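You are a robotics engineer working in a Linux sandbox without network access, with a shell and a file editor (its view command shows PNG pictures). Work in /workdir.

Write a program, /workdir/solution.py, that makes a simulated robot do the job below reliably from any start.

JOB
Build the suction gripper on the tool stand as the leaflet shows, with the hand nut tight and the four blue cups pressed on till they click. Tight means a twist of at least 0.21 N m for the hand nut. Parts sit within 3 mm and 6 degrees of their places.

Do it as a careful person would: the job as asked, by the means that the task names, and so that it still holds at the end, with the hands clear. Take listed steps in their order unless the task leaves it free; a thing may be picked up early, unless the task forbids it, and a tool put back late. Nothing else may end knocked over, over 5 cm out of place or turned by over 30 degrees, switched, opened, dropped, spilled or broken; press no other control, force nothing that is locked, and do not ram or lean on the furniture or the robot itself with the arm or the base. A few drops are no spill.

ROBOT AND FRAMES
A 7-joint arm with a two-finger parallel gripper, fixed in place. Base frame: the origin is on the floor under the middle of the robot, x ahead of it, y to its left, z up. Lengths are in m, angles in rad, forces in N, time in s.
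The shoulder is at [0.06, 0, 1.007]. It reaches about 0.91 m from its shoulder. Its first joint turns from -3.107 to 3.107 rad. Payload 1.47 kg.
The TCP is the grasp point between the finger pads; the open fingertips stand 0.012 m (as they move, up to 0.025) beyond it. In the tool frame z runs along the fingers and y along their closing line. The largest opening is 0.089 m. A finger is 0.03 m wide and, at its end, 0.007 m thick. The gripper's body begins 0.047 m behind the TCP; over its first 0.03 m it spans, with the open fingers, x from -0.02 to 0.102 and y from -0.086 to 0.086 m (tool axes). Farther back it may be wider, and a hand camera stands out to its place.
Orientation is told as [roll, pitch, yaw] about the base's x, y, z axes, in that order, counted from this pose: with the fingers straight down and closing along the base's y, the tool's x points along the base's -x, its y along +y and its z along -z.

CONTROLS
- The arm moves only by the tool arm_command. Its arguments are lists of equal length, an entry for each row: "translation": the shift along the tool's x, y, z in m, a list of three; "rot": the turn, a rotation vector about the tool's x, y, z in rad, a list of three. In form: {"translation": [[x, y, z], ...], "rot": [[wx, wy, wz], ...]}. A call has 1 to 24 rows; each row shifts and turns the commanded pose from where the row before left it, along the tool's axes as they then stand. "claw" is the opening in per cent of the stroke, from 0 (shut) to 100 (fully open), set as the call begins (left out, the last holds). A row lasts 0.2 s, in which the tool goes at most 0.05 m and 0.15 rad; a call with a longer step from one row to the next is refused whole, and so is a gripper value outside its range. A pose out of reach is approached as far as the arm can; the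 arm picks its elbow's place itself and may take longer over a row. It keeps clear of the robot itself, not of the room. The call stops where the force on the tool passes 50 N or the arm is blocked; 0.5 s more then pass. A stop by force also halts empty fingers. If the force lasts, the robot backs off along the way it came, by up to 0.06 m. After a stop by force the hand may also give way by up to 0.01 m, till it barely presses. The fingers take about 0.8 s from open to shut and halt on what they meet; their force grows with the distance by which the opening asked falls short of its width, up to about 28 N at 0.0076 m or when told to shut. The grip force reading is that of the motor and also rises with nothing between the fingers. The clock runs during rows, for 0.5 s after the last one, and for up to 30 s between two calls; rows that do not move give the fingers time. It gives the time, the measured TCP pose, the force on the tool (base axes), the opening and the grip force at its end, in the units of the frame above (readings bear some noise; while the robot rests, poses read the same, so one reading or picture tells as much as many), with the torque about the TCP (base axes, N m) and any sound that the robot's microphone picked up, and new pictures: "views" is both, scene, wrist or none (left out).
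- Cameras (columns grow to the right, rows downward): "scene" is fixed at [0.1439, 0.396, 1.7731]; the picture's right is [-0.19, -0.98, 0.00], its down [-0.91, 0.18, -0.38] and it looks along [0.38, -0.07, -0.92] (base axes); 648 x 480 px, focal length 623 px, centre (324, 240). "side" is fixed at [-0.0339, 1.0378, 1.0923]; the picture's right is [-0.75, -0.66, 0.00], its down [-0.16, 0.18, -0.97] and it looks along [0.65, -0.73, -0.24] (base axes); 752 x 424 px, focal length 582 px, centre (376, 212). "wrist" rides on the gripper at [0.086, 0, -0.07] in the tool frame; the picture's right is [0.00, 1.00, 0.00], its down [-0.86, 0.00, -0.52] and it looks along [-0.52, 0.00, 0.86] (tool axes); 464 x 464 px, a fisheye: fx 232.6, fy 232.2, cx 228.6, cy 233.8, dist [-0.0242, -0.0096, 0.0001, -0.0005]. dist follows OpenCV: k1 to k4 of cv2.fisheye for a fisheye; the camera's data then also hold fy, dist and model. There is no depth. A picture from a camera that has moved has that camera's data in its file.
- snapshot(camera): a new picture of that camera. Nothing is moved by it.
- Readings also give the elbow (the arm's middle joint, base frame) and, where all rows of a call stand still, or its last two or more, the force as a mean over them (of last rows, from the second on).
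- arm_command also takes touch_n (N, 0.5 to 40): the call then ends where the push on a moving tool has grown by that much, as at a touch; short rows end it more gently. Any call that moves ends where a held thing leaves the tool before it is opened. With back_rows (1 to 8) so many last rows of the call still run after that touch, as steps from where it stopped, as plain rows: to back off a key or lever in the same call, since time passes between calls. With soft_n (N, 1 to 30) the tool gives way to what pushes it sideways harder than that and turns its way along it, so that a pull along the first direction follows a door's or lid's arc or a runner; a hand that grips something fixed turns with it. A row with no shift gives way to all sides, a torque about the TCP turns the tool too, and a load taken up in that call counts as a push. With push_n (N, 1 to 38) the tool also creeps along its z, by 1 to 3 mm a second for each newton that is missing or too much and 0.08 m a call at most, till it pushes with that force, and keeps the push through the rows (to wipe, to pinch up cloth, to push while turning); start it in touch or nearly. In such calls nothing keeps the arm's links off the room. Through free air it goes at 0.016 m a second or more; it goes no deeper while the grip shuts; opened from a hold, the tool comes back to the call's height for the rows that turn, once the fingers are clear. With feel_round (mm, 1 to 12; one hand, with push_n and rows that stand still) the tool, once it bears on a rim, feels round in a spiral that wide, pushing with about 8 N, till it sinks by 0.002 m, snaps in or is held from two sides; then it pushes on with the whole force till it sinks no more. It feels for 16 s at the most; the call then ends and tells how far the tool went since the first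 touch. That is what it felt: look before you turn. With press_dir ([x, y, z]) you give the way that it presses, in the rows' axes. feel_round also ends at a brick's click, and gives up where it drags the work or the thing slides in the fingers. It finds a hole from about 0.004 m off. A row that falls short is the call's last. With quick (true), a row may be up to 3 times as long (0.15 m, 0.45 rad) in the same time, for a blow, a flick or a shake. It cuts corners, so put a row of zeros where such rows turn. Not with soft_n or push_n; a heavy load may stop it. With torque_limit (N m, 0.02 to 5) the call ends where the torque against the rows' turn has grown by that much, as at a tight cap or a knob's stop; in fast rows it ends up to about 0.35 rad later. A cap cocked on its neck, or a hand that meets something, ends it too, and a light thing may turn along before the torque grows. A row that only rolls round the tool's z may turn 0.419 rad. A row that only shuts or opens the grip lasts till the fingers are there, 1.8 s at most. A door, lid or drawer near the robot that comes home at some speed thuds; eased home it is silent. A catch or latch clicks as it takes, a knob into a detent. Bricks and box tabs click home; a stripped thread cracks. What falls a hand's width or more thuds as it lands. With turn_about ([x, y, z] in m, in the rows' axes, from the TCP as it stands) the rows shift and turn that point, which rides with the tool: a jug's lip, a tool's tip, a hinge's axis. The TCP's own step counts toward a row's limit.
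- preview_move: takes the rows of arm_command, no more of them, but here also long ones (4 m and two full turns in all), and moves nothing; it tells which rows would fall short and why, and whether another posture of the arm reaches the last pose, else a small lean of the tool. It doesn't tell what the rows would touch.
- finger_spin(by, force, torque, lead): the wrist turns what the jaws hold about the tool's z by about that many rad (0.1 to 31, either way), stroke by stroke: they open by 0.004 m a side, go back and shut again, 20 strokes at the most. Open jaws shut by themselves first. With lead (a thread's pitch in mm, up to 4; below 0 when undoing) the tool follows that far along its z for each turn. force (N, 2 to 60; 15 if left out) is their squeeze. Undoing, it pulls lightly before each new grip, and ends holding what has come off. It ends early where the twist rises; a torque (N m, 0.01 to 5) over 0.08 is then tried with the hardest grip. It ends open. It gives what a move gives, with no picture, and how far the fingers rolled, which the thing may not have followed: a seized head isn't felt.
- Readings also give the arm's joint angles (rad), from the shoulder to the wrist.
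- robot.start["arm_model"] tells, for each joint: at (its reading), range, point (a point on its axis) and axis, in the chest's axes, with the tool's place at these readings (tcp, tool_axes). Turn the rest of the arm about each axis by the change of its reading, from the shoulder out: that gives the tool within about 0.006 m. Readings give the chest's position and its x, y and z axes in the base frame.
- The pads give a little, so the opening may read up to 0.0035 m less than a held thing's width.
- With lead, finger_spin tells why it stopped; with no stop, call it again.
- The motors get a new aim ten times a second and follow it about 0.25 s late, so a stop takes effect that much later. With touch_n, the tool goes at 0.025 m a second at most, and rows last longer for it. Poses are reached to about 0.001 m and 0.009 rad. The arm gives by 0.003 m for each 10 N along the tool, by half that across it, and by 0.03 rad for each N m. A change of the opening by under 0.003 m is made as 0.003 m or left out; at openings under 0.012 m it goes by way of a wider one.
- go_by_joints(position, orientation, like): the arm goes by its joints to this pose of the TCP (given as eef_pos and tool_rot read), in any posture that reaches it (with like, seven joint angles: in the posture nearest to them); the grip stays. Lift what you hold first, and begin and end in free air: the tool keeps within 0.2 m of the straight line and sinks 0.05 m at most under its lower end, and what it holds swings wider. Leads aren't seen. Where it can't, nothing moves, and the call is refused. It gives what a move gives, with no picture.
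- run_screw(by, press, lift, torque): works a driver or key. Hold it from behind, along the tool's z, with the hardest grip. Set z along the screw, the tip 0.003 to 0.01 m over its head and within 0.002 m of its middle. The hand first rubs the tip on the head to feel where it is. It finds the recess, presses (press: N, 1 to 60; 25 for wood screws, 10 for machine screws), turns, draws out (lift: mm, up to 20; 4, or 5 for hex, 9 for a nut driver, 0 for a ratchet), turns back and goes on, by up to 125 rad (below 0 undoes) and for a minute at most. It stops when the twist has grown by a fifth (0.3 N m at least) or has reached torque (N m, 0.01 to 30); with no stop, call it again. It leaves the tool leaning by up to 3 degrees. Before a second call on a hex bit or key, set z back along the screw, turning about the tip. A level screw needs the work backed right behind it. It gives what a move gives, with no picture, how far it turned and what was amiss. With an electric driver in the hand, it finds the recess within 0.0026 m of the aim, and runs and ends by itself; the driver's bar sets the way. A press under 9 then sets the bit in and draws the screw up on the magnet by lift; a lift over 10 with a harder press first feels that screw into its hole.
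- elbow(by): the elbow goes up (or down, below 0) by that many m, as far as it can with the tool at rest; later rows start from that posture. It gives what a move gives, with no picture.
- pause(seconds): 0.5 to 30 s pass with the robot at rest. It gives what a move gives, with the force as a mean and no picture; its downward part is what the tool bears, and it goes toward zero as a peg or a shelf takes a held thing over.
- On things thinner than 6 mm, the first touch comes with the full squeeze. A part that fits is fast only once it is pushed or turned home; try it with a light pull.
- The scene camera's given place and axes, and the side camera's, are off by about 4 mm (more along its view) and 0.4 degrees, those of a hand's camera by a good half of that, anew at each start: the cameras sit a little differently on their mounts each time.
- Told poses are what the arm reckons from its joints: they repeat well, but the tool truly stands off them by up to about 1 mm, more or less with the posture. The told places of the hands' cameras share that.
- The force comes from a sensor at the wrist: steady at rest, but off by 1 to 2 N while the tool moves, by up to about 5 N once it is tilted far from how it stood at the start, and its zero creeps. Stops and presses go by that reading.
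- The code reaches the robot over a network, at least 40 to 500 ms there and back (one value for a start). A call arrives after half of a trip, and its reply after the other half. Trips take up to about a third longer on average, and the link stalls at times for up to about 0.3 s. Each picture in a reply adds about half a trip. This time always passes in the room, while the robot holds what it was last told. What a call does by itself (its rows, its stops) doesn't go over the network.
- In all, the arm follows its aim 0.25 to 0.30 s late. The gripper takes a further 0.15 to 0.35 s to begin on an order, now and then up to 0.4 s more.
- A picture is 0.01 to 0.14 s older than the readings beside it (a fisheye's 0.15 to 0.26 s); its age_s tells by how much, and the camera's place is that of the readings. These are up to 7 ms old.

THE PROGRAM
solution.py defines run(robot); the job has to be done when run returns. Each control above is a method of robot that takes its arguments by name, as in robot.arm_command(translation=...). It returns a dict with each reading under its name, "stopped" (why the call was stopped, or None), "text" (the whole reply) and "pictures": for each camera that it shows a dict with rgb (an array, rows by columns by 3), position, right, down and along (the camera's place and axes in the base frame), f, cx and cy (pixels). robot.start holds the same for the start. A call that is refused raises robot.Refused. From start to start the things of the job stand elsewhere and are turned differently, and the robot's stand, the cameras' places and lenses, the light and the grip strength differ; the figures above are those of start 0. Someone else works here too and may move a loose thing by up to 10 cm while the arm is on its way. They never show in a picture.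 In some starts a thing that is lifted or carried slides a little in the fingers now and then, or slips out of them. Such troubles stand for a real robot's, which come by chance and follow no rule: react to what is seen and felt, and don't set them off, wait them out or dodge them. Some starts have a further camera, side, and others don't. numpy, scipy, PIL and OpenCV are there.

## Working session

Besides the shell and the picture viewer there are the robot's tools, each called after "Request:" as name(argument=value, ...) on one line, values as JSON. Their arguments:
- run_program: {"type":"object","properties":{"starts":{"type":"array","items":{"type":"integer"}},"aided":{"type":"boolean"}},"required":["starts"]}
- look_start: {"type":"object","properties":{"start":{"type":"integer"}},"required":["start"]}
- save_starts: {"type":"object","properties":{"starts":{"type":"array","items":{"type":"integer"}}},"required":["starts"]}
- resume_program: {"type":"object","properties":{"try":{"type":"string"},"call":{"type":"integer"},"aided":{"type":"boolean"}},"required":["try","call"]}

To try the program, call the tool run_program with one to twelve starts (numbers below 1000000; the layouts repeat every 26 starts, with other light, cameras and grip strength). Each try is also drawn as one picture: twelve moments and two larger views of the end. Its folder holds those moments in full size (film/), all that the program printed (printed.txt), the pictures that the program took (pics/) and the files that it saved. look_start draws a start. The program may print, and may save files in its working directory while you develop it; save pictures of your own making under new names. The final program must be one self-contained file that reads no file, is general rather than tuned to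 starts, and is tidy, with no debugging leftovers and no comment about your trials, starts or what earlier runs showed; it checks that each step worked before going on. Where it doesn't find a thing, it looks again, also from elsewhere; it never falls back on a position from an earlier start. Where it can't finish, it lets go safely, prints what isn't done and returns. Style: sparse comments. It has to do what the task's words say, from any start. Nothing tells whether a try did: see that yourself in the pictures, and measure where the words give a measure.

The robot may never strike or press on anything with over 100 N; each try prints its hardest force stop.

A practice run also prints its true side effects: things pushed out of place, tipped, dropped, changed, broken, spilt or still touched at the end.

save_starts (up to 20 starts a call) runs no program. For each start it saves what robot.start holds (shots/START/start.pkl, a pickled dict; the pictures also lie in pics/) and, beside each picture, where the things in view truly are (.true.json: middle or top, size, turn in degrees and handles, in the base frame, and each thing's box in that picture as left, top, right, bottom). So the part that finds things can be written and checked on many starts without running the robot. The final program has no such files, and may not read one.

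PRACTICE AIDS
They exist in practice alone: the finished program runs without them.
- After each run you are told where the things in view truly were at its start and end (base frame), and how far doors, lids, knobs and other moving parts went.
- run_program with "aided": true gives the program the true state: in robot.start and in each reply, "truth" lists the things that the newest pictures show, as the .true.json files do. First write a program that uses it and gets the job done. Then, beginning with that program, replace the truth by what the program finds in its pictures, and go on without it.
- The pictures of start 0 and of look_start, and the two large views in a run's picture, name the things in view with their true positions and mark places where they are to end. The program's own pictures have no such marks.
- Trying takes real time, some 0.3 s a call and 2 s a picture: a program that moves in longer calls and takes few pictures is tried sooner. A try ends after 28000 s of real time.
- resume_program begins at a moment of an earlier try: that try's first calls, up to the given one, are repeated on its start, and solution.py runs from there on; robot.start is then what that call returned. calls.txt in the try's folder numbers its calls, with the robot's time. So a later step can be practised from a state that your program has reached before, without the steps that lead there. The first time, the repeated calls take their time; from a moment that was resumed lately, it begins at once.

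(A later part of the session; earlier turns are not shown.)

```bash
cd /workdir && cat src/e_plan.py src/a_geom.py src/dbg.py
```

```text
# ---------------------------------------------------------------- planning

ROOM = 0.02
SWIVELS = np.linspace(-1.8, 1.8, 19)
TILTS = np.array([0, 0.1, 0.2, 0.3, 0.45, 0.6])
ALL_TILTS = np.r_[TILTS, 0.75, 0.9, 1.0, 1.08, 1.15]
TILT_RANGE = (-0.62, 1.2)

# For each part: its width in the jaws, the height at which they pinch it, and the lowest that their tips may go.
GRIPS = {MANIFOLD: (0.026, 0.003, 0.003), RETAINER: (0.026, -0.0035, -0.0035), STEM: (0.012, 0.033, 0.022),
         NUT: (0.031, 0.013, 0.003), CUP: (0.030, 0.015, 0.004)}
SOFT_HOLD = 0.019  # the opening that holds a rubber cup without crushing it


def opening_for(shape):
    return GRIPS[shape][0] + 0.012


def lowest(shape, pose):
    return pose(shape.pieces)[..., 2].min()


def pitch_in_hand(held):
    """The tilt of the hand at which the held part stands upright."""
    return np.arctan2(held.axis[0], -held.axis[2])


class Obstacles:
    """Things to keep clear of, and poses of the hand that have not worked."""

    def __init__(self, things, shunned=()):
        self.things, self.shunned = things, shunned
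        clouds = [thing.cloud for thing in things]
        self.points = np.vstack(clouds + [np.empty((0, 3))])
        self.owners = np.repeat(np.arange(len(things)), [len(cloud) for cloud in clouds])

    def gaps(self, shape, pose, rises=(0.0,)):
        """The gap, up to ROOM, from each thing to the shape at this pose or raised above it."""
        gaps = np.full(len(self.things), ROOM)
        low, high = shape.pieces.min((0, 1)) - ROOM, shape.pieces.max((0, 1)) + ROOM
        for rise in rises:
            points = pose.shifted(UP * rise).local(self.points)
            near = ((points > low) & (points < high)).all(1)
            np.minimum.at(gaps, self.owners[near], shape.distance(points[near]))
        return gaps

    def cost(self, hand, opening):
        """How awkward it is for the hand to come straight down to this pose; infinite where it can't."""
        body = hand_shape(opening)
        spare = min(slack(hand), slack(hand.shifted(UP * 0.06)))
        if spare < 0.008 or abs(swivel(hand)) > 1.9 or hand(body.pieces[:4])[..., 2].min() < TABLE + 0.007:
            return np.inf
        gaps = self.gaps(body, hand, (0, 0.02, 0.045))
        if (gaps < 0.0015).any():
            return np.inf
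        tilt = np.arccos(np.clip(-hand.axis[2], -1, 1))
        failures = sum(length(hand.p - other.p) < 0.02 and length(turn_vector(hand.R.T @ other.R)) < 0.35
                       for other in self.shunned)
        return (4 * failures + 6 * (ramp(gaps, 0.013, 0) ** 2).sum() + 2 * ramp(spare, 0.03, 0.008) ** 2
                + (0.1 + 1.5 * tilt ** 2) * swivel(hand) ** 2)

    def route(self, start, goal, width, load=None):
        """Poses that lead the hand, and what it holds, from start to goal as low as is safe."""
        riders = [(hand_shape(round(width, 3)), Pose())] + ([load] if load else [])

        def height(hand):
            return min(lowest(shape, hand * pose) for shape, pose in riders) - TABLE

        def room(hand):
            return min(height(hand), *(self.gaps(shape, hand * pose).min(initial=ROOM) for shape, pose in riders))

        ends = [(hand, room(hand), slack(hand)) for hand in (start, goal)]
        best = (np.inf, None)
        levels = [0.03, 0.055] * bool(load) + [0.085, 0.115, 0.145, 0.2]
        for pull, level in lattice([0, 0.04, 0.1, 0.18], levels):
            aloft = [hand.shifted(UP * max(level - height(hand), 0)
                                  - flat(bearing(hand.p)) * min(pull, max(reach(hand.p) - 0.45, 0)))
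                     for hand in (start, goal)]
            path = []
            for a, b in zip([start, *aloft], [*aloft, goal]):
                spin = abs(swivel(b) - swivel(a)) + length(turn_vector(b.R @ a.R.T))
                count = int(np.ceil(max(length(b.p - a.p) / 0.03, spin / 0.2) - 1e-6))
                path += [between(a, b, (i + 1) / count) for i in range(count)] + [b] * (count > 0)
            short = 0.0
            for hand in path[:-2]:
                needed = min(ROOM, *(gap + 0.3 * length(hand.p - end.p) for end, gap, _ in ends)) - 0.002
                short = max(short, needed - room(hand), min(0.006, *(spare for _, _, spare in ends)) - slack(hand))
            best = min(best, (short, path), key=lambda option: option[0])
            if short <= 0:
                break
        if best[0] > 0.012:
            raise Hitch("there is no free way")
        return best[1]


def grasps(part, floor, tilts):
    """The hand's poses that could take the part, which lies on a floor at that height."""
    shape, pose = part
    width, pinch, dip = GRIPS[shape]
    tip = tip_reach(width)
    pad, axis = np.array([0, 0, tip - 0.01]), pose.axis * np.sign(pose.axis[2])
    if isinstance(shape, Cross):
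        pad = np.array([-0.015, 0, tip])
        ways = [(pose.R, k * QUARTER, pose(UP * pinch - flat(k * QUARTER) * 0.052)) for k in range(4)]
    elif axis[2] > 0.7:
        ways = [(turn_between(UP, axis), heading, pose(UP * pinch)) for heading in bearing(pose.p) + SWIVELS]
    else:
        along = np.arctan2(pose.axis[1], pose.axis[0])
        ways = [(np.eye(3), heading, pose(UP * pinch)) for heading in (along, along + np.pi)]
    bottom = max(floor + 0.0015, pose.p[2] + dip if pose.lean < 0.5 else 0)
    for frame, heading, point in ways:
        for tilt in tilts:
            R = frame @ attitude(heading, tilt)
            hand = Pose(point - R @ pad, R)
            yield hand.shifted(UP * max(bottom - fingertips(hand, width), 0))


def fingertips(hand, width):
    """The height of the fingertips' lowest corner."""
    return hand(lattice([-0.015, 0.015], [-width / 2 - 0.01, width / 2 + 0.01], [tip_reach(width)]))[:, 2].min()


def in_jaws(shape, held):
    """The part's pose in the hand once the jaws have squared and centred it."""
    if isinstance(shape, Cross):
        pinch = np.array([0, 0, tip_reach(GRIPS[shape][0]) - 0.01])
        along = max((held.R @ flat(k * QUARTER) for k in range(4)), key=lambda v: v @ (held.p - pinch))
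        held = held.turned(turn_between(along, unit(along * [1, 0, 1])), held.p)
    held = held.turned(turn_between(held.axis, unit(held.axis * [1, 0, 1])), held(shape.middle))
    R = turn([0, np.arctan2(held.axis[0], held.axis[2]), 0]) if isinstance(shape, Round) else held.R
    return Pose(held.p * [1, 0, 1], R)


def placing(shape, held, place, heading, lean=0.0):
    """The hand's pose that sets the held part on the place, upright or leaning back by that angle."""
    R = attitude(heading, np.clip(wrap(pitch_in_hand(held) + lean), *TILT_RANGE))
    part = Pose(R=R) * held
    foot = [*part(shape.middle)[:2], lowest(shape, part)] if lean else part.p
    return Pose(place - foot, R)


class Plan:
    """How a part is taken and where it is put. A width is given where the part is not taken by its proper hold."""

    def __init__(self, cost, part, grasp, place, heading, lean, width=None):
        self.cost, self.part, self.grasp = cost, part, grasp
        self.place, self.heading, self.lean = place, heading, lean
        self.proper, self.width = width is None, width or GRIPS[part.shape][0]
        self.opening = self.width + 0.012


def plan_move(part, floor, obstacles, places, headings, tilts, lean=0.0, later=None):
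    """The best plan to put the part on one of the places, or None. later are the obstacles there, if others."""
    shape, opening = part.shape, opening_for(part.shape)
    liked = 0.3 if isinstance(shape, Cross) else 0.0
    options = sorted(((obstacles.cost(hand, opening), hand) for hand in grasps(part, floor, tilts)),
                     key=lambda option: option[0])
    best, tried = None, set()
    for cost, hand in options:
        held = hand.inv() * part.pose
        pitch = pitch_in_hand(held)
        if cost == np.inf or round(pitch, 2) in tried or not TILT_RANGE[0] < wrap(pitch + lean) < TILT_RANGE[1]:
            continue
        tried.add(round(pitch, 2))
        cost += 3 * (np.arccos(np.clip(-hand.axis[2], -1, 1)) - liked) ** 2 + 3 * (wrap(pitch + lean) - liked) ** 2
        for place in places:
            for heading in headings(place, held):
                if best and cost >= best.cost:
                    break
                goal = placing(shape, held, place, heading, lean)
                drop = max(TABLE + 0.0015 - fingertips(goal, GRIPS[shape][0]), 0)
                total = cost + 100 * drop + (later or obstacles).cost(goal.shifted(UP * drop), opening)
                if drop < 0.007 and total < (best.cost if best else np.inf):
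                    best = Plan(total, part, hand, place, heading, lean)
    return best



def plan_fetch(part, floor, obstacles, places):
    """The best plan to pinch the part anyhow and put it, as it lies, on one of the places; or None."""
    options = []
    for heading, tilt, depth in lattice(bearing(part.middle) + SWIVELS, ALL_TILTS, [0.01, 0.002]):
        R = attitude(heading, tilt)
        extent = (part.cloud - part.middle) @ R[:, 1]
        width = round(np.ptp(extent), 3)
        if width < 0.07:
            hand = Pose(part.middle + R @ [0, extent.max() - width / 2, depth - tip_reach(width)], R)
            hand = hand.shifted(UP * max(floor + 0.0015 - fingertips(hand, width), 0))
            options.append((obstacles.cost(hand, width + 0.012) + tilt ** 2 + 30 * width - 300 * depth, hand, tilt, width))
    for cost, hand, tilt, width in sorted(options, key=lambda option: option[0]):
        held = hand.inv() * part.pose
        lean = tilt - pitch_in_hand(held)
        for place in places if cost < np.inf else []:
            if obstacles.cost(placing(part.shape, held, place + UP * 0.004, bearing(place), lean), width + 0.012) < 3:
                return Plan(cost, part, hand, place, bearing(place), lean, width)
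    return None
"""Builds the suction gripper: manifold, four stems, retainer, hand nut, four cups."""
import functools

import cv2
import numpy as np
from scipy.spatial.transform import Rotation

MM = 1e-3
UP = np.array([0.0, 0.0, 1.0])
QUARTER = np.pi / 2


def turn(vector):
    return Rotation.from_rotvec(vector).as_matrix()


def turn_vector(R):
    return Rotation.from_matrix(R).as_rotvec()


def yawed(angle):
    return turn(UP * angle)


def wrap(angle, period=2 * np.pi):
    return (angle + period / 2) % period - period / 2


def length(v):
    return np.linalg.norm(v, axis=-1)


def unit(v):
    return v / (length(v)[..., None] + 1e-12)


def flat(angle):
    return np.array([np.cos(angle), np.sin(angle), 0.0])


def turn_between(a, b):
    axis = np.cross(a, b)
    return turn(unit(axis) * np.arctan2(length(axis), a @ b))


class Pose:
    def __init__(self, p=(0, 0, 0), R=None):
        self.p = np.array(p, float)
        self.R = np.eye(3) if R is None else np.array(R, float)

    def __mul__(self, other):
        return Pose(self(other.p), self.R @ other.R)

    def __call__(self, points):
        return np.asarray(points) @ self.R.T + self.p

    def inv(self):
        return Pose(-self.p @ self.R, self.R.T)

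    def local(self, points):
        return (points - self.p) @ self.R

    def shifted(self, by):
        return Pose(self.p + by, self.R)

    def turned(self, R, about):
        return Pose(about + R @ (self.p - about), R @ self.R)

    @property
    def axis(self):
        return self.R[:, 2]

    @property
    def yaw(self):
        return np.arctan2(self.R[1, 0], self.R[0, 0])

    @property
    def lean(self):
        return np.arccos(np.clip(self.R[2, 2], -1, 1))


import pickle,builtins,time,sys,traceback
_log=open('log.txt','w')
def log(*a): builtins.print(*a,file=_log,flush=True)
np.set_printoptions(precision=1,suppress=True,linewidth=200)
G={}
def ps(q): return f'{(q.p-UP*TABLE*(q.p[2]>.5))*1e3} y{np.degrees(q.yaw):.1f} a{np.degrees(q.axis[:2])}' if q else 'None'
class Tap:
    def __init__(s,r): s.r=r; s.last=r.start; s.calls=0; s.truth=None
    def __getattr__(s,k):
        v=getattr(s.r,k)
        if k in('start','Refused'): return v
        def f(**kw):
            o=v(**kw)
            if k!='preview_move': s.calls+=1
            if 'eef_pos' in o:
                s.last=o
                extra={a:b for a,b in o.items() if a in('heard','fingers rolled','the tool went since the first touch')}
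                opts=' '.join(f'{a}={b:.3g}' for a,b in kw.items() if a not in('translation','rot','press_dir','position','orientation','like'))
                log(f'  {"+" if extra or o["stopped"] or "touch_n" in kw or "push_n" in kw else "."}{s.calls} {k[:3]} n{len(kw.get("rot",[]))} {opts or ""} p{(np.array(o["eef_pos"])-UP*TABLE)*1e3} F{o["contact_force"]} T{o["torque"][2]} w{o["width"]*1e3:.1f} g{o["grip_force"]:.0f} j{o["joint angles"][2]:.1f}',extra or '',('STOP '+o['stopped'][:140]) if o['stopped'] else '')
            for cam,pic in o.get('pictures',{}).items():
                s.truth=o.get('truth')
                pickle.dump(dict(pic=pic,cam=cam,truth=o.get('truth'),last={a:b for a,b in s.last.items() if a not in('pictures','truth')}),open(f'v{s.calls:03d}.pkl','wb'))
            return o
        return f
def tru(shape,pose):
    ts=[t for t in (G['tap'].truth or []) if shape.name in t['name']]
    if not ts: return ''
    t=min(ts,key=lambda t:length(t['centre']-pose(shape.middle)))
    return f"| err {(pose(shape.middle)-t['centre'])*1e3} tilt {t['tilt']}"+(f" yaw {t['yaw']}" if isinstance(shape,Cross) else '')
_fit=fit
def fit(views,shape,prior,*a,**k):
    pose,share=_fit(views,shape,prior,*a,**k)
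    if sys._getframe(1).f_code.co_name not in('fit_held','xx'): log(f'  fit@{G["tap"].calls} {sys._getframe(1).f_code.co_name} {shape.name} {ps(pose)} d{(pose(shape.middle)-prior(shape.middle))*1e3} s{share:.2f}',tru(shape,pose))
    return pose,share
_held=fit_held
def fit_held(view,shape,held,others):
    r=_held(view,shape,held,others)
    log(f'  held@{G["tap"].calls} {shape.name}',r and f'{ps(view.hand*r)} d{(r.p-held.p)*1e3} {tru(shape,view.hand*r)}'); return r
_spot=spot
def spot(views,shape,*a,**k):
    r=_spot(views,shape,*a,**k); log('  spot',shape.name,[f'{s:.2f} {ps(p)}' for s,p in r]); return r
_left=has_left
def has_left(views,thing,others):
    r=_left(views,thing,others)
    if r: log('  LEFT',thing.shape.name,ps(thing.pose),tru(*thing))
    return r
_plan=plan_move
def plan_move(part,*a,**k):
    t=time.time(); p=_plan(part,*a,**k)
    log('  plan',part.shape.name,f'{time.time()-t:.1f}s',p and f'cost {p.cost:.2f} swivel {swivel(p.grasp):.2f} tilt {np.arcsin(p.grasp.R[2,0]):.2f} -> {(p.place-UP*TABLE)*1e3} swivel {wrap(p.heading-bearing(p.place)):.2f} lean {p.lean:.2f}')
    return p
_fetch=plan_fetch
def plan_fetch(part,*a,**k):
    t=time.time(); p=_fetch(part,*a,**k)
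    log('  FETCH',part.shape.name,f'{time.time()-t:.1f}s',p and f'cost {p.cost:.2f} swivel {swivel(p.grasp):.2f} tilt {np.arcsin(p.grasp.R[2,0]):.2f} w {p.width} -> {(p.place-UP*TABLE)*1e3} lean {p.lean:.2f}')
    return p
def _wrap(cls,name):
    f=getattr(cls,name)
    def g(self,*a,**k):
        log(f'[{G["tap"].calls}] {name}',*[x.name if hasattr(x,'name') else f'{x.shape.name} {ps(x.pose)}' if isinstance(x,Thing) else '' for x in a],f't={G["tap"].last["time"]}')
        try: return f(self,*a,**k)
        except Hitch as e:
            if not hasattr(e,'seen'): log('HITCH',e); e.seen=1
            raise
        finally:
            if name in('step',): pickle.dump(dict(trim=self.arm.trim,tone=self.arm.tone,tight=self.tight,**{n:[(t.shape.name,t.pose.p,t.pose.R) for t in getattr(self,n)] for n in('fixtures','built','loose')}),open(f's{G["tap"].calls:03d}.pkl','wb'))
    setattr(cls,name,g)
for n in 'get_bearings examine inspect grasp finish set_down move_aside mount screw_down tighten recover step overview'.split(): _wrap(Job,n)
_run=run
def run(robot):
    G['tap']=Tap(robot); t=time.time()
    try: _run(G['tap'])
    except Exception: log(traceback.format_exc()); raise
    log('END',G['tap'].calls,'calls',round(time.time()-t),'s')
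MOST_HITCHES=6
def restore(path):
    st=pickle.load(open(path,'rb')); init=Job.__init__
    SH={s.name:s for s in(STEM,CUP,NUT,MANIFOLD,RETAINER,STAND,TRAY,TRAY_FITTINGS,POST,LEAFLET)}
    def f(self,robot):
        init(self,robot); self.arm.trim,self.arm.tone,self.tight=st['trim'],st['tone'],st['tight']
        for n in('fixtures','built','loose'): setattr(self,n,[Thing(SH[a],Pose(p,R)) for a,p,R in st[n]])
        self.stand=of_shape(self.fixtures,STAND)[0]
        for g in st['views']:
            r=g['last']; self.overviews.append(View(g['pic'],Pose(r['eef_pos'],Rotation.from_euler('xyz',r['tool_rot']).as_matrix()@FINGERS_DOWN),r['width'],self.arm.trim,self.arm.tone))
    Job.__init__=f
```

```bash
cd /workdir && cat src/c_vision.py
```

```text
# ---------------------------------------------------------------- pictures

def ramp(values, low, high):
    return np.clip((values - low) / (high - low), 0, 1)


def paint(canvas, outlines, value):
    for outline in outlines:
        hull = cv2.convexHull(np.rint(np.clip(outline, -2000, 2000) * 16).astype(np.int32))
        cv2.fillConvexPoly(canvas, hull, value, cv2.LINE_8, 4)


def grown(mask, by):
    return cv2.dilate(mask, cv2.getStructuringElement(cv2.MORPH_ELLIPSE, (2 * by + 1, 2 * by + 1)))


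class View:
    """A picture of the hand's camera. trim holds the corrections of the camera's place, turn and centre."""

    def __init__(self, picture, hand, width, trim, tone=None):
        self.rgb = picture["rgb"].astype(np.float32)
        self.focal = np.array([picture["f"], picture["fy"]])
        self.told_centre = np.array([picture["cx"], picture["cy"]])
        self.dist = picture["dist"]
        u, _, v = np.linalg.svd(np.column_stack([picture["right"], picture["down"], picture["along"]]))
        self.told = Pose(picture["position"], u @ v)
        self.hand, self.width = hand, width
        self.retrim(trim)
        self.grid = lattice(*map(np.arange, self.rgb.shape[:2]))[:, ::-1].reshape(*self.rgb.shape[:2], 2)
        fingers = np.zeros(self.rgb.shape[:2], np.uint8)
        paint(fingers, self.pixels(hand(hand_shape(width).pieces[2:])), 1)
        body = self.grid[..., 1] > self.pixels(hand([0.021, 0.056, -0.046]))[1] - 12
        self.clear = self.in_frame(self.grid) & (grown(fingers, 3) == 0) & ~body
        self.sort_colours(tone)

    def retrim(self, trim):
        self.camera = self.told * Pose(trim[:3], turn(trim[3:6]))
        self.centre = self.told_centre + trim[6:]

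    def sort_colours(self, tone):
        """Rates each pixel for each colour against the table's tone, which is sought from the one given."""
        red, green, blue = np.moveaxis(np.log(cv2.GaussianBlur(self.rgb, (0, 0), 0.6) + 6), -1, 0)
        hues = np.dstack([red - green, blue - green])
        smooth = cv2.GaussianBlur(hues, (0, 0), 1.3)
        samples = smooth[self.clear][::7]
        self.tone = np.median(samples, axis=0) if tone is None else tone
        for span in (0.1, 0.06, 0.05):
            near = samples[length(samples - self.tone) < span]
            self.tone = np.median(near, axis=0) if len(near) > 300 else self.tone
        bare = (length(smooth - self.tone) < 0.06) & self.clear
        level = np.median(green[bare]) if bare.any() else np.median(green)
        bare &= np.abs(green - level) < 0.5
        blurred = [cv2.blur(cv2.blur(np.float32(a), (61, 61)), (61, 61)) for a in (bare * (green - level), bare)]
        light = green - level - blurred[0] / (blurred[1] + 0.02)
        warm, cold = np.moveaxis(hues - self.tone, -1, 0)
        neutral = ramp(cold - warm, 0.7, 0.45) * ramp(warm, 0.45, 0.25) * ramp(cold, -0.4, -0.2)
        self.colours = {"blue": ramp(cold - warm, 0.45, 0.85), "red": ramp(warm + 0.5 * np.minimum(cold, 0), 0.3, 0.7),
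                        "brass": ramp(-cold, 0.2, 0.55) * ramp(warm, 0.9, 0.65),
                        "dark": ramp(-light, 0.5, 0.9) * neutral,
                        "grey": ramp((smooth - self.tone) @ [-0.5, 1], 0.03, 0.11) * ramp(light, -1.3, -0.9) * neutral,
                        "bare": bare}
        self.colours = {name: np.float32(rating) for name, rating in self.colours.items()}

    def bend(self, angle):
        return 1 + np.polyval([*self.dist[::-1], 0], angle ** 2)

    def pixels(self, points):
        q = self.camera.local(points)
        r = np.hypot(q[..., 0], q[..., 1]) + 1e-12
        angle = np.minimum(np.arctan2(r, q[..., 2]), 1.5)
        return q[..., :2] * (angle * self.bend(angle) / r)[..., None] * self.focal + self.centre

    def onto(self, pixels, height):
        """Where the rays of these pixels come down to that height."""
        offsets = (pixels - self.centre) / self.focal
        angle = bent = length(offsets) + 1e-9
        for _ in range(5):
            angle = bent / self.bend(angle)
        rays = np.concatenate([offsets * (np.sin(angle) / bent)[..., None], np.cos(angle)[..., None]], -1)
        rays = rays @ self.camera.R.T
        return self.camera.p + rays * ((height - self.camera.p[2]) / np.minimum(rays[..., 2], -0.05))[..., None]

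    def in_frame(self, pixels):
        size = np.array(self.rgb.shape[1::-1])
        return ((pixels > 3) & (pixels < size - 4)).all(-1) & (length(pixels - self.centre) < 1.03 * self.focal[0])

    def sample(self, pixels, image, how=cv2.INTER_LINEAR):
        spots = pixels.reshape(-1, 2).astype(np.float32)
        padded = np.resize(spots, (len(spots) // 512 + 1, 512, 2))
        values = cv2.remap(np.float32(image), padded, None, how)
        return values.reshape((-1,) + image.shape[2:])[:len(spots)].reshape(pixels.shape[:-1] + image.shape[2:])

    def uncovered(self, things):
        """The pixels that neither the hand nor one of the things covers."""
        covered = np.zeros(self.clear.shape, np.uint8)
        for shape, pose in things:
            paint(covered, self.pixels(pose(shape.pieces)), 1)
        return self.clear & (grown(covered, 2) == 0)

    def usable(self, known, colour):
        """The pixels in which no known thing could be taken for one of that colour."""
        alike = ("any", colour, "dark" if colour == "grey" else colour)
        return self.uncovered([(shape, pose) for shape, pose in known if shape.colour in alike])

    def blobs(self, colour, usable):
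        """The middle and the area of each patch of a colour."""
        patches = np.uint8((self.colours[colour] > 0.55) & usable)
        _, _, stats, middles = cv2.connectedComponentsWithStats(patches)
        return middles[1:], stats[1:, cv2.CC_STAT_AREA]

    def overlap(self, shape, pose, shifts, usable):
        """At each shift of the pose: how well the colour fills just the silhouette, and how much of that shows."""
        middle = pose(shape.middle)
        spots, at = self.pixels(middle + shifts), self.pixels(middle)
        if not self.in_frame(at):
            return np.zeros(len(shifts)), np.zeros(len(shifts))
        fineness = self.focal[0] / length(middle - self.camera.p) * MM
        zoom = np.clip(35 * MM / shape.radius, 0.25, 1.2) / fineness
        outlines = (self.pixels(pose(shape.pieces)) - at) * zoom
        half = np.ceil(np.abs(outlines).max((0, 1))).astype(int) + 5
        stencil = np.zeros(2 * half[::-1] + 1, np.uint8)
        paint(stencil, outlines + half, 1)
        rim = grown(stencil, 4) - stencil
        if shape is STAND:  # only its base is dark
            paint(stencil, outlines[1:] + half, 0)
        if shape is MANIFOLD:  # its sides mirror the table
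            stencil[:] = 0
            paint(stencil, outlines[:, 1::2] + half, 1)
        reach = np.ceil(np.abs(spots - at).max(0) * zoom).astype(int) + 1
        warp = np.column_stack([np.eye(2) * zoom, half + reach - at * zoom])

        def within(mask, image):
            patch = cv2.warpAffine(np.float32(image), warp, tuple(map(int, 2 * (half + reach) + 1)))
            return self.sample((spots - at) * zoom + reach, cv2.matchTemplate(patch, np.float32(mask), cv2.TM_CCORR))

        colour = usable * self.colours[shape.colour]
        filled, shown = within(stencil, colour), within(stencil, usable)
        if shape is NUT:  # its hub is brass
            hub = np.zeros_like(stencil)
            paint(hub, outlines[:1] + half, 1)
            filled += within(hub, usable * self.colours["brass"])
        score = filled / (shown + 0.02 * stencil.sum()) - within(rim, colour) / (within(rim, usable) + 0.02 * rim.sum())
        return score, shown / stencil.sum() * min(fineness, 1.0) ** 2

    def hidden(self, points, solids):
        """Which of the points lie behind one of the (shape, pose) pairs."""
        rays = unit(self.camera.p - points)
        ranges = length(self.camera.p - points)
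        hit = np.zeros(len(points), bool)
        for shape, pose in solids:
            size = shape.size
            offsets = pose(shape.middle) - points
            nearest = (offsets * rays).sum(1)
            close = ~hit & (length(offsets - rays * nearest[:, None]) < size) & (nearest > -size)
            if not close.any():
                continue
            first = np.maximum(nearest[close] - size, 0.8 * MM)
            last = np.minimum(nearest + size, ranges - 0.035)[close]
            steps = first[:, None] + (last - first)[:, None] * np.linspace(0, 1, 70) ** 1.5
            samples = points[close, None] + rays[close, None] * steps[..., None]
            margin = -0.8 if shape.name == "hand" else 0.3
            hit[close] = shape.inside(pose.local(samples), margin).any(1) & (last > first)
        return hit

    def outline(self, shape, pose, others=()):
        """The shape's edges that this picture shows."""
        edges = shape.edges(pose.local(self.camera.p))
        edges = edges[self.in_frame(self.pixels(pose(edges[:, :3])))]
        return edges[~self.hidden(pose(edges[:, :3]), [(shape, pose), (hand_shape(self.width), self.hand), *others])]

    def measure(self, edges, pose, reach):
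        """For each model edge: its point, the image normal, pixels per metre across it, the miss and a weight."""
        points = pose(edges[:, :3])
        pixels = self.pixels(points)
        slopes = np.stack([self.pixels(points + d * 1e-4) - pixels for d in np.eye(3)], -1) / 1e-4
        along = unit(np.einsum("nij,nj->ni", slopes, edges[:, 3:] @ pose.R.T))
        normal = along[:, ::-1] * [1, -1]
        steps = np.arange(-reach - 1.5, reach + 1.51, 0.25)
        lines = pixels[:, None] + steps[:, None] * normal[:, None]
        profile = sum(self.sample(lines + k * along[:, None], self.rgb, cv2.INTER_CUBIC) for k in (-0.8, 0, 0.8)) / 3
        contrast = length(profile[:, 6:] - profile[:, :-6]) * np.sqrt(140 / (profile[:, 3:-3].mean(2) + 40))
        before, peak, after, steps = contrast[:, :-2], contrast[:, 1:-1], contrast[:, 2:], steps[4:-4]
        merit = np.where((peak >= before) & (peak > after), peak, 0) ** 0.7 * np.exp(-0.5 * (steps / reach) ** 2)
        at = np.arange(len(edges)), merit.argmax(1)
        curve = np.minimum(before[at] - 2 * peak[at] + after[at], -1e-6)
        miss = np.clip(steps[at[1]] + 0.125 * (before[at] - after[at]) / curve, -reach - 1, reach + 1)
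        weight = ramp(peak[at], 12, 52) * (merit[at] > 0)
        return points, normal, np.einsum("ni,nij->nj", normal, slopes), miss, weight


# ---------------------------------------------------------------- finding things

def resting_poses(shape):
    """The ways in which the shape can rest on a floor at height 0, with its middle over the origin."""
    if shape is STAND:
        turns = [np.eye(3)]
    elif shape is TRAY:
        turns = [yawed(a) for a in np.radians(np.arange(-20, 21, 4))]
    elif isinstance(shape, Cross):
        turns = [yawed(a) for a in np.radians(np.arange(-45, 45, 7.5))]
    else:
        count, leans = {STEM: (30, [96]), CUP: (12, [83]), NUT: (12, [90])}[shape]
        turns = [np.eye(3)] + [turn([np.pi, 0, 0])] * (shape is not STEM)
        turns += [yawed(2 * np.pi * k / count) @ turn([0, np.radians(lean), 0]) for lean in leans for k in range(count)]
    return [Pose(-R @ shape.middle * [1, 1, 0] - UP * (shape.pieces @ R[2]).min(), R) for R in turns]


def match(views, usable, shape, poses, seed, floor, heights):
    """The best score and pose of the shape near the seed; floor gives the usual height at a place."""
    span = 0.3 * shape.radius + 0.02
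    offsets = np.linspace(-span, span, 33)
    shifts = lattice(offsets, offsets, heights)
    raised, shifts = shifts[:, 2] != 0, shifts - UP * np.mean(heights)
    seed = np.array([*seed[:2], floor(seed) + np.mean(heights)])
    best = (-1.0, None)
    for pose in poses:
        results = np.array([v.overlap(shape, pose.shifted(seed), shifts, u) for v, u in zip(views, usable)])
        scores, weights = results[:, 0], results[:, 1]
        total = (scores * weights).sum(0) / (weights.sum(0) + 0.03) - 0.06 * raised - 0.04 * (pose.lean > 0.1)
        if total.max() > best[0]:
            best = (total.max(), pose.shifted(seed + shifts[total.argmax()]))
    return best


def hub_first(views, pose):
    """The nut's pose, turned over if its brass hub is at the other end of the knob. Upright, it hides the hub."""
    def brass(guess):
        seen = max(view.sample(view.pixels(guess(ring(7, 1)[:, :3])), view.colours["brass"]).mean() for view in views)
        return 0.35 if guess.lean < 0.1 else seen

    over = pose.turned(turn(pose.R[:, 1] * np.pi), pose(UP * 0.0122))
    over = over.shifted(UP * (pose(NUT.pieces)[..., 2].min() - over(NUT.pieces)[..., 2].min()))
    return max(pose, over, key=brass)


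def spot(views, shape, known, floor, wanted, count=1, heights=(0.0,), least=0.4):
    """Up to count loose things of this shape, best first, at places where wanted(place) holds."""
    found, tried = [], []
    poses = resting_poses(shape)
    cover = cv2.contourArea(cv2.convexHull(np.float32(shape.pieces[..., :2].reshape(-1, 2))))
    for _ in range(2):
        usable = [view.usable(known + [(shape, pose) for _, pose in found], shape.colour) for view in views]
        results = []
        for view, mask in zip(views, usable):
            middles, areas = view.blobs(shape.colour, mask)
            seeds = view.onto(middles, TABLE + np.mean(heights) + min(shape.middle[2], 0.016))
            sizes = areas * (length(seeds - view.camera.p) / view.focal[0]) ** 2 / cover
            for seed, size in zip(seeds, sizes):
                if 0.1 < size < 12 and wanted(seed) and all(length(seed - other) > 0.01 for other in tried):
                    tried.append(seed)
                    results.append(match(views, usable, shape, poses, seed, floor, heights))
        for score, pose in sorted(results, key=lambda result: -result[0]):
            if score > least and all(length(pose(shape.middle) - other(shape.middle)) > 0.02 for _, other in found):
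                found.append((score, hub_first(views, pose) if shape is NUT else pose))
        if len(found) >= count:
            break
    found.sort(key=lambda result: -result[0])
    return found[:count]


def find_leaflet(views):
    """The leaflet's pose, from its blue and red drawings; None if they don't show."""
    layers = [cv2.GaussianBlur(np.dstack([v.colours["blue"], v.colours["red"], np.float32(v.clear)]), (0, 0), 1.5)
              for v in views]

    def rate(places):
        cos, sin = np.cos(places[:, 2:]), np.sin(places[:, 2:])
        total = 0
        for marks, mix in ((LEAFLET.blue, [1, 0]), (LEAFLET.red, [0, 0.6]), (LEAFLET.blank, [-1, -1])):
            x, y, z = marks.T
            points = np.stack([places[:, :1] + cos * x - sin * y, places[:, 1:2] + sin * x + cos * y,
                               TABLE + z + 0 * cos], -1)
            sums = sum(v.sample(v.pixels(points), layer).sum(1) for v, layer in zip(views, layers))
            total = total + sums[:, :2] @ mix / (sums[:, 2] + 3)
        return total

    places = []
    for view in views:
        middles, areas = view.blobs("blue", view.clear)
        for mark in LEAFLET.blue[4:8]:
            for yaw in np.radians(np.arange(-45, 46, 3)):
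                origins = view.onto(middles[areas > 12], TABLE + mark[2]) - yawed(yaw) @ mark
                places.append(origins * [1, 1, 0] + UP * yaw)
    places = np.vstack(places)
    if not len(places):
        return None
    for scale in (1.0, 0.4):
        places = places[rate(places).argmax()] + lattice(*[np.linspace(-1, 1, 7)] * 3) * [0.009, 0.009, 0.05] * scale
    scores = rate(places)
    x, y, yaw = places[scores.argmax()]
    return Pose([x, y, TABLE], yawed(yaw)) if scores.max() > 0.6 else None


def has_left(views, thing, others):
    """Whether the pictures show that the thing is no longer where it was."""
    solids = [other for other in others if other.shape is not LEAFLET]
    shifts = lattice([-0.002, 0, 0.002], [-0.002, 0, 0.002], [0])
    scores, weights = np.zeros((2, len(shifts)))
    for view in views:
        if view.in_frame(view.pixels(thing.middle)) and view.hidden(thing.cloud[::5] + UP * MM, solids).mean() < 0.3:
            nearer = [other for other in others if other.shape in (STEM, CUP, NUT)
                      and length(other.middle - view.camera.p) < length(thing.middle - view.camera.p)]
            usable = view.usable(others, thing.shape.colour) & view.uncovered(nearer)
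            score, weight = view.overlap(*thing, shifts, usable)
            scores, weights = scores + score * weight, weights + weight
    return (weights.max() > 0.25 and (scores / (weights + 0.03)).max() < 0.27
            and fit(views, *thing, [1, 1, 0.01, 0.01, 0.01, 1], reach=3, others=solids)[1] < 0.4)


# ---------------------------------------------------------------- measuring

def robust_step(rows, miss, weight, scale, stiffness, pull):
    """One weighted least-squares step with outliers played down; stiffness and pull are the prior's."""
    step = np.zeros(rows.shape[1])
    for widen in (2.5, 1.6, 1.2, 1, 1):
        w = weight / (1 + ((miss - rows @ step) / (scale * widen)) ** 2) ** 2 / 0.7 ** 2
        step = np.linalg.solve(rows.T @ (rows * w[:, None]) + stiffness, rows.T @ (w * miss) + stiffness @ pull)
    return step


def fit(views, shape, prior, spread, axes=np.eye(3), start=None, reach=5, others=()):
    """Moves the shape onto its edges in the pictures. spread is the prior's doubt in mm and degrees along axes.

    Returns the pose and the share of its edges that were met.
    """
    pose = start or prior
    spread = np.array(spread, float) * np.repeat([MM, np.pi / 180], 3)
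    basis = np.kron(np.eye(2), axes)
    stiffness = basis @ np.diag(spread ** -2) @ basis.T
    for stage, span in enumerate(np.maximum(np.array([1, 0.8, 0.6, 0.4, 0.25, 0, 0]) * reach, 1.3)):
        if stage in (0, 4):
            outlines = [(view, view.outline(shape, pose, others)) for view in views]
        measures = [view.measure(edges, pose, span) for view, edges in outlines if len(edges) >= 12]
        if not measures:
            return pose, 0.0
        points, _, slopes, miss, weight = map(np.concatenate, zip(*measures))
        middle = pose(shape.middle)
        rows = np.hstack([slopes, np.cross(points - middle, slopes)])
        pull = np.r_[prior(shape.middle) - middle, turn_vector(prior.R @ pose.R.T)]
        step = robust_step(rows, miss, weight, 0.45 * span, stiffness, pull)
        pose = pose.turned(turn(step[3:]), middle).shifted(step[:3])
    return pose, float(np.mean((np.abs(miss - rows @ step) < 0.8) & (weight > 0.1)))


def fit_held(view, shape, held, others):
    """The pose in the hand of a part that may have slid down, or swung round the pads, from held. None if unseen."""
    hand, pose = view.hand, view.hand * held
    across, pads = hand.R[:, 1], hand([0, 0, tip_reach(view.width) - 0.007])
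    if shape is CUP:
        shape = Squeezed(CUP, min((view.width - 0.001) / (2 * CUP.radius), 1))
    if isinstance(shape, Cross) or pose.lean > 0.2:
        starts = [pose.turned(turn(across * a), pads) for a in np.radians([0, -9, 9, -18, 18, -30, 30])]
        fits = [fit([view], shape, start, [3, 0.5, 3, 1, 6, 1], hand.R, reach=7, others=others) for start in starts]
        pose, share = max(fits, key=lambda result: result[1] + 0.05 * (result is fits[0]))
    else:
        def support(guess):
            *_, miss, weight = view.measure(edges, guess, 1.5)
            return (np.sqrt(weight) * np.exp(-(miss / 0.8) ** 2)).sum()

        for _ in range(2):
            edges = view.outline(shape, pose)
            if len(edges) < 12:
                return None
            pose = max((pose.shifted(-UP * slide * MM) for slide in range(-14, 25)), key=support)
        level = yawed(np.arctan2(across[0], -across[1]))
        pose, share = fit([view], shape, pose, [0.15, 0.3, 2, 0.2, 0.3, 0.01], level, reach=2.5, others=others)
    return hand.inv() * pose if share > 0.28 else None


def calibrate(views, stand):
    """Finds the camera's trim and the stand's pose together, from views of the stand and the fingers' symmetry."""
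    doubt = np.r_[[20 * MM] * 2, 0.6 * MM, 0.2, [2.5 * MM] * 3, [0.005] * 3, 1.5, 1.5,
                  np.tile([0.35 * MM] * 3 + [0.0007] * 3, len(views))]
    state = np.zeros(len(doubt))

    def equations(view, own, edges, pose, span):
        points, normal, slopes, miss, weight = view.measure(edges, pose, span)
        rows = np.zeros((len(miss), len(state)))
        if pose is not view.hand:
            rows[:, :3], rows[:, 3] = slopes, np.cross(points - pose.p, slopes)[:, 2]
        rows[:, 4:10] = rows[:, own] = -np.hstack(
            [slopes @ view.camera.R, np.cross(points - view.camera.p, slopes) @ view.camera.R])
        rows[:, 10:12] = normal
        return np.column_stack([rows, miss, weight])

    for span in (6, 5, 4, 3, 2, 1.5, 1.3, 1.3):
        pose = Pose(stand.p + state[:3], yawed(state[3]) @ stand.R)
        blocks = []
        for i, view in enumerate(views):
            own = slice(12 + 6 * i, 18 + 6 * i)
            view.retrim(state[4:12] + np.r_[state[own], 0, 0])
            blocks.append(equations(view, own, view.outline(STAND, pose), pose, span))
            w, tip = view.width / 2 / MM, tip_reach(view.width) / MM
            left, right = [equations(view, own, np.vstack([line((x, side * y, tip - 16), (x, side * y, tip - 2), 1)
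                                                           for x, y in ((-15, w), (15, w + 6.3))]),
                                     view.hand, max(span, 3)) for side in (-1, 1)]
            blocks.append(np.column_stack([(left + right)[:, :-1] / 2, 3 * left[:, -1] * right[:, -1]]))
        table = np.vstack(blocks)
        state += robust_step(table[:, :-2], table[:, -2], table[:, -1], 0.45 * span, np.diag(doubt ** -2), -state)
    return state[4:12], Pose(stand.p + state[:3], yawed(state[3]) @ stand.R)
```

```bash
cd /workdir && cat src/b_shapes.py; cat tmp/x_push.py; cat ov.sh mkr.sh tmp/c3.py
```

```text
# ---------------------------------------------------------------- shapes (tables in mm, origin at the bottom centre)
# A shape has edges (rows of a point and its tangent), convex pieces for its silhouette and a cloud for clearance.

def ring(r, z, centre=(0, 0), step=1.6, start=0.0, span=2 * np.pi):
    n = max(3, int(min(r * span / step, 80)))
    a = start + (np.arange(n) + 0.5) * span / n
    points = np.column_stack([centre[0] + r * np.cos(a), centre[1] + r * np.sin(a), np.full(n, z)])
    return np.hstack([points * MM, np.column_stack([-np.sin(a), np.cos(a), np.zeros(n)])])


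def line(a, b, step=2.5):
    a, b = np.array(a, float), np.array(b, float)
    n = max(2, int(length(b - a) / step))
    points = a + (b - a) * (np.arange(n)[:, None] + 0.5) / n
    return np.hstack([points * MM, np.tile(unit(b - a), (n, 1))])


def fourfold(edges):
    turns = [yawed(k * QUARTER).T for k in range(4)]
    return np.vstack([np.hstack([edges[:, :3] @ R, edges[:, 3:] @ R]) for R in turns])


def lattice(*axes):
    return np.stack(np.meshgrid(*axes, indexing="ij"), -1).reshape(-1, len(axes))


class Round:
    """A turned part. outer and bore list (radius, height)."""

    def __init__(self, name, colour, outer, rings, bore=((-1, 0), (-1, 100)), extra=(), walls=None):
        self.name, self.colour = name, colour
        self.outer, self.bore = np.array(outer, float), np.array(bore, float)
        self.radius, self.height = self.outer.max(0) * MM
        self.middle, self.size = UP * self.height / 2, np.hypot(self.radius, self.height / 2)
        self.fixed = np.vstack([ring(r, z) for r, z in rings] + list(extra))
        bands = [(a, b) for a, b in zip(outer, outer[1:]) if b[1] - a[1] > 1]
        self.walls = walls or [(a, b) for a, b in bands if b[1] - a[1] > 3]
        self.pieces = np.array([np.vstack([ring(r, z, step=r * 0.39)[:, :3] for r, z in band]) for band in bands])
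        profile = [np.linspace(a, b, int(length(b - a) / 4.5) + 1, endpoint=False) for a, b in zip(self.outer, self.outer[1:])]
        self.cloud = np.vstack([ring(r, z, step=4) for r, z in np.vstack(profile + [self.outer[-1]])] + list(extra))[:, :3]

    def distance(self, points):
        r, z = np.hypot(points[:, 0], points[:, 1]), points[:, 2]
        return np.maximum(r - np.interp(z / MM, *self.outer.T[::-1]) * MM, np.maximum(-z, z - self.height))

    def inside(self, points, margin=0.3):
        r, z = np.hypot(points[..., 0], points[..., 1]) / MM, points[..., 2] / MM
        return ((r < np.interp(z, *self.outer.T[::-1]) - margin) & (r > np.interp(z, *self.bore.T[::-1]) + margin)
                & (z > margin) & (z < self.height / MM - margin))

    def edges(self, eye):
        rows = [self.fixed]
        away, bearing = np.hypot(eye[0], eye[1]) / MM + 1e-9, np.arctan2(eye[1], eye[0])
        for (r0, z0), (r1, z1) in self.walls:
            grazing = (r0 + (r1 - r0) * (eye[2] / MM - z0) / (z1 - z0)) / away
            if abs(grazing) < 0.95:
                for side in (-1, 1):
                    out = flat(bearing + side * np.arccos(grazing))
                    rows.append(line(out * r0 + UP * z0, out * r1 + UP * z1, 1.6))
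        return np.vstack(rows)


class Cross:
    """A four-armed plate with a hole near the end of each arm."""

    def __init__(self, name, colour, height, hole, centre_edges):
        self.name, self.colour, self.hole = name, colour, hole
        self.radius, self.height = 64 * MM, height * MM
        self.middle, self.size = UP * self.height / 2, np.hypot(self.radius, self.height / 2)
        rims = [np.vstack([line((22, 13, z), (57, 13, z)), line((22, -13, z), (57, -13, z)),
                           line((63, -7, z), (63, 7, z)), line((20.5, 14, z), (14, 20.5, z)),
                           ring(6, z, (57, 7), 2.5, 0, QUARTER), ring(6, z, (57, -7), 2.5, -QUARTER, QUARTER)])
                for z in (height, 0)]
        self.fixed = np.vstack([fourfold(np.vstack([*rims, ring(hole, height, (50, 0), 2)])), centre_edges])
        bar = lattice([-62, 0, 62], [-13, 13], [0, height]) * MM
        self.pieces = np.array([bar, bar[:, [1, 0, 2]]])
        bar = lattice(np.arange(-63, 64, 4.5), np.arange(-13, 14, 6.5), [0, height]) * MM
        self.cloud = np.vstack([bar, bar[:, [1, 0, 2]]])
        self.distance = Boxes(name, colour, [(-63, 63, -13, 13, 0, height), (-13, 13, -63, 63, 0, height)]).distance

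    def inside(self, points, margin=0.3):
        xy, z = np.abs(points[..., :2]) / MM, points[..., 2] / MM
        along, across = xy.max(-1), xy.min(-1)
        arm = np.hypot(np.maximum(along - 57, 0), np.maximum(across - 7, 0)) < 6 - margin
        solid = (arm | (along + across < 34.5 - margin)) & (np.hypot(along - 50, across) > self.hole + margin)
        return solid & (np.hypot(along, across) > 6 + margin) & (z > margin) & (z < self.height / MM - margin)

    def edges(self, eye):
        return self.fixed


class Boxes:
    """A union of boxes, each given as x, y and z ranges."""

    def __init__(self, name, colour, boxes, spacing=None):
        self.name, self.colour = name, colour
        spans = np.array(boxes, float).reshape(-1, 3, 2) * MM
        self.centres, self.halves = spans.mean(2), np.ptp(spans, axis=2) / 2
        self.middle = (spans[:, :, 0].min(0) + spans[:, :, 1].max(0)) / 2
        self.radius = self.size = length(spans[:, :, 1].max(0) - self.middle)
        self.pieces = self.centres[:, None] + self.halves[:, None] * lattice(*[[-1, 0, 1]] * 3)
        if spacing:
            self.cloud = np.vstack([lattice(*[np.linspace(*s, int(np.ptp(s) / MM / spacing) + 2) for s in box[:2]],
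                                            box[2, 1:]) for box in spans])

    def distance(self, points):
        gaps = np.abs(points[..., None, :] - self.centres) - self.halves
        return (length(np.maximum(gaps, 0)) + np.minimum(gaps.max(-1), 0)).min(-1)

    def inside(self, points, margin=0.3):
        return self.distance(points) < -margin * MM


class Squeezed:
    """A soft part, narrowed along its y by the jaws."""

    def __init__(self, shape, ratio):
        self.shape, self.scale = shape, np.array([1, ratio, 1])
        self.name, self.middle, self.size = shape.name, shape.middle, shape.size

    def inside(self, points, margin=0.3):
        return self.shape.inside(points / self.scale, margin)

    def edges(self, eye):
        edges = self.shape.edges(eye / self.scale)
        return np.hstack([edges[:, :3] * self.scale, unit(edges[:, 3:] * self.scale)])


class Group:
    """Things that move as one. Its own frame is the base frame."""
    name = "group"

    def __init__(self, things):
        self.things = things
        cloud = np.vstack([thing.cloud for thing in things])
        self.middle = (cloud.min(0) + cloud.max(0)) / 2
        self.size = length(cloud - self.middle).max()

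    def inside(self, points, margin=0.3):
        return np.any([shape.inside(pose.local(points), margin) for shape, pose in self.things], axis=0)

    def edges(self, eye):
        parts = [(shape.edges(pose.local(eye)), pose) for shape, pose in self.things]
        return np.vstack([np.hstack([pose(edges[:, :3]), edges[:, 3:] @ pose.R.T]) for edges, pose in parts])


class Thing:
    """A shape at a pose."""

    def __init__(self, shape, pose):
        self.shape, self.pose = shape, pose

    def __iter__(self):
        return iter((self.shape, self.pose))

    @property
    def middle(self):
        return self.pose(self.shape.middle)

    @property
    def cloud(self):
        return self.pose(self.shape.cloud)


class Leaflet:
    """A sheet that leans back on a prop. Its origin is the middle of its lower edge, x points away from the reader."""
    name, colour = "leaflet", "any"

    def __init__(self):
        self.blue = self.on_sheet([(19, 116), (68, 121), (28, 90), (79, 94), (149, 107), (149, 33), (114, 69),
                                   (184, 69), (-16, 132), (-72, 99), (-38, 102), (-65, 80), (-31, 84)])
        self.red = self.on_sheet([(149, 87), (149, 52), (131, 69), (167, 69), (48, 68), (-152, 65), (147, 218)])
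        self.blank = self.on_sheet([(120, 100), (180, 100), (120, 35), (180, 35), (-100, 70), (-5, 60), (45, 125)])
        strips = [self.on_sheet(lattice([u, u + 42], np.linspace(0, 297, 8))) for u in range(-210, 210, 42)]
        self.pieces = np.array(strips)
        prop = lattice(np.arange(12, 200, 12), [-210, 210], np.arange(0, 265, 12))
        self.cloud = np.vstack([self.on_sheet(lattice(np.arange(-210, 211, 12), np.arange(0, 301, 12))),
                                prop[prop[:, 2] < 1.97 * prop[:, 0]] * MM])

    @staticmethod
    def on_sheet(spots):
        return np.array(spots) @ np.array([[0, -1, 0], [np.sin(0.47), 0, np.cos(0.47)]]) * MM


def tip_reach(width):
    """How far the fingertips stand beyond the TCP at this opening."""
    return np.sqrt(0.055 ** 2 - (width / 2 - 0.0089) ** 2) - 0.030


@functools.lru_cache(maxsize=None)
def hand_shape(width):
    w, tip = width / 2 / MM, tip_reach(width) / MM
    boxes = [(-45, 45, -58, 58, -290, -80), (20, 104, -22, 22, -115, -50), (-21, 21, -56, 56, -80, -46),
             (-18, 18, -w - 47, w + 47, -90, tip - 61)]
    for side in (-1, 1):
        for half, thick, lo, hi in ((15.5, 7, 19, 0), (16, 12, 42, 18), (18, 17, 56, 41), (18, 29, 66, 51)):
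            boxes.append((-half, half, *sorted((side * w, side * (w + thick))), tip - lo, tip - hi))
    return Boxes("hand", "dark", boxes)


STEM = Round("stem", "brass",
             [(4.75, 0), (4.75, 14), (9.35, 14.01), (9.35, 17.8), (5.78, 17.81), (5.78, 50.3), (3.95, 50.31),
              (3.95, 57.2), (3, 58.6)],
             [(4.45, 0.3), (9.35, 14), (9.5, 17.8), (5.65, 50.3), (3.5, 57.8), (1.6, 58.6)])
CUP = Round("cup", "blue", [(8.65, 0), (8.65, 10.5), (13.8, 14.4), (10.5, 19.5), (14.8, 27)],
            [(8.55, 0), (13.8, 14.4), (14.8, 27), (1.9, 19.5)], bore=[(1.9, 0), (1.9, 19.5), (14.8, 27.1)])
NUT = Round("nut", "dark", [(9.2, 0), (9.2, 5.5), (15.1, 5.51), (15.1, 19)],
            [(9.2, 0), (4.9, 0), (15.1, 5.5), (14.5, 19), (4.9, 19)], bore=[(4.9, 0), (4.9, 19)])
MANIFOLD = Cross("manifold", "grey", 19.8, 5.7, fourfold(line((9.75, -9, 19.8), (9.75, 9, 19.8), 2)))
RETAINER = Cross("retainer", "red", 4.6, 6.9, ring(5.9, 4.6, step=2))
STAND = Round("stand", "dark",
              [(50, 0), (50, 6.2), (31.7, 6.21), (31.7, 15.5), (20, 15.51), (20, 26.5), (22.5, 28.5), (22.5, 31.5),
               (19.6, 34.5), (9.5, 34.51), (9.5, 52.5), (4.95, 52.51), (4.95, 76.5), (4.2, 77.3)],
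              [(49.8, 1), (50.15, 6.2), (31.75, 15.5), (4.2, 77)], walls=[((4.95, 55), (4.95, 74))],
              extra=[fourfold(ring(5.6, 9.5, (29.1, 29.1), 2.5))])
TRAY = Boxes("tray", "grey", [(-87, 87, -104, 104, 0, 5), (51, 87, -104, 104, 0, 19)], spacing=6)
PEGS = [(2, -82.5), (2, -27.5), (2, 27.5), (2, 82.5), (-61, 57.5)]
TRAY_FITTINGS = Boxes("pegs and shaded wall", "dark",
                      [(x - 3, x + 3, y - 3, y + 3, 5, 11) for x, y in PEGS] + [(50, 51, -104, 104, 5, 19)], spacing=4)
POST = Boxes("post", "grey", [(-30, 30, -30, 30, 0, 4), (-19, 19, -19, 19, 0, 16), (-4, 4, -4, 4, 0, 22)], spacing=5)
LEAFLET = Leaflet()

TABLE = 0.74
SEAT, POST_TOP = 35 * MM, 16 * MM
SPIGOT, COLLAR, SOCKET, HOLE_CIRCLE = 14.6 * MM, 4.0 * MM, 7.2 * MM, 50 * MM



def run(robot):
    arm=Arm(robot); arm.gripping=True; p0=arm.hand.p.copy(); R0=arm.hand.R
    def show(label,o=None):
        print(label,((arm.hand.p-p0)*1e3).round(1),arm.force,'rot',np.degrees(turn_vector(arm.hand.R@R0.T)).round(1),'SNAP' if arm.clicked else '')
    for f in (20,1):
        arm.press(f,soft_n=1.5); show(f'soft {f}')
    arm.shift(UP*.005,step=.002); show('pull')
    arm.press(5,soft_n=1.5); show('5')
    arm.open(0.036); show('open'); arm.grip(); show('grip')
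    for f in (5,8,11,14,17,20,23):
        arm.press(f,soft_n=1.5); show(f'soft {f}')
        if arm.clicked: break
    arm.press(1,soft_n=1.5); show('1')
    for _ in range(9):
        arm.shift(UP*0.002,step=0.002); show('up')
#!/bin/sh
for d in /workdir/runs/$1*; do echo "== $(basename $d) $(tail -n1 $d/log.txt)"; grep '^\[\|^HITCH\|LEFT' $d/log.txt | grep -v 'step\|inspect\|grasp\|examine\|set_down\|bearings\|screw_down' | awk '{if($1=="HITCH")printf "!%s | ",substr($0,7); else if($1=="LEFT") printf "LEFT %s ",$2; else printf "%s%s%s ",$1,($2=="mount"?"m":$2),($2=="move_aside"?":"$3:"")}'; echo; done
#!/bin/sh
# mkr.sh RUN CALL : solution that resumes with the state saved at that call
cd /workdir; python3 - "$1" "$2" <<'PY'
import pickle,sys,glob
d=glob.glob(f'/workdir/runs/{sys.argv[1]}*')[0]; st=pickle.load(open(f'{d}/s{int(sys.argv[2]):03d}.pkl','rb'))
st['views']=[pickle.load(open(f'{d}/v{n:03d}.pkl','rb')) for n in (3,5,7,9,11,13,15)]
pickle.dump(st,open('/workdir/tmp/state.pkl','wb'))
open('/workdir/tmp/r.py','w').write("\nrestore('/workdir/tmp/state.pkl')\n")
PY
./mk.sh tmp/r.py
import re,glob,sys
import numpy as np
for f in sorted(sum([glob.glob(f'/workdir/runs/{r}*/log.txt') for r in sys.argv[1:]],[])):
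    L=open(f).read().split('\n'); cup=False
    for i,l in enumerate(L):
        if 'held@' in l: cup=' cup ' in l; held=l
        if cup and 'push_n=5' in l:
            P=lambda s:np.array(list(map(float,re.search(r' p\[(.*?)\]',s).group(1).split())))
            F=lambda s:re.search(r' F\[(.*?)\]',s).group(1).replace(',','')
            j=i-1
            while 'touch_n' not in L[j]: j-=1
            e=re.search(r'err \[(.*?)\] tilt (\d+)',held); hz=float(re.search(r'cup \[(.*?)\]',held).group(1).split()[2])
            k=j
            while 'held@' not in L[k]: k-=1
            while ' p[' not in L[k]: k-=1
            off=P(L[k])[2]-hz+float(e.group(1).split()[2])
            out=f"{f[14:26]} t{e.group(2)} e[{e.group(1)}] foot {P(L[j])[2]-off:.1f} >{P(l)[2]-off:.1f} F{F(l).split()[2]}{'S' if 'snap' in l else ''}"
            k=i+1
            while 'push_n' in L[k]:
                out+=f" |{'f' if 'feel' in L[k] else ''} {P(L[k])[2]-off:.1f} d{(P(L[k])-P(L[j]))[:2].round(1)} F[{F(L[k])}]{' SNAP' if 'snap' in L[k] else ''}"; k+=1
            print(out)
```

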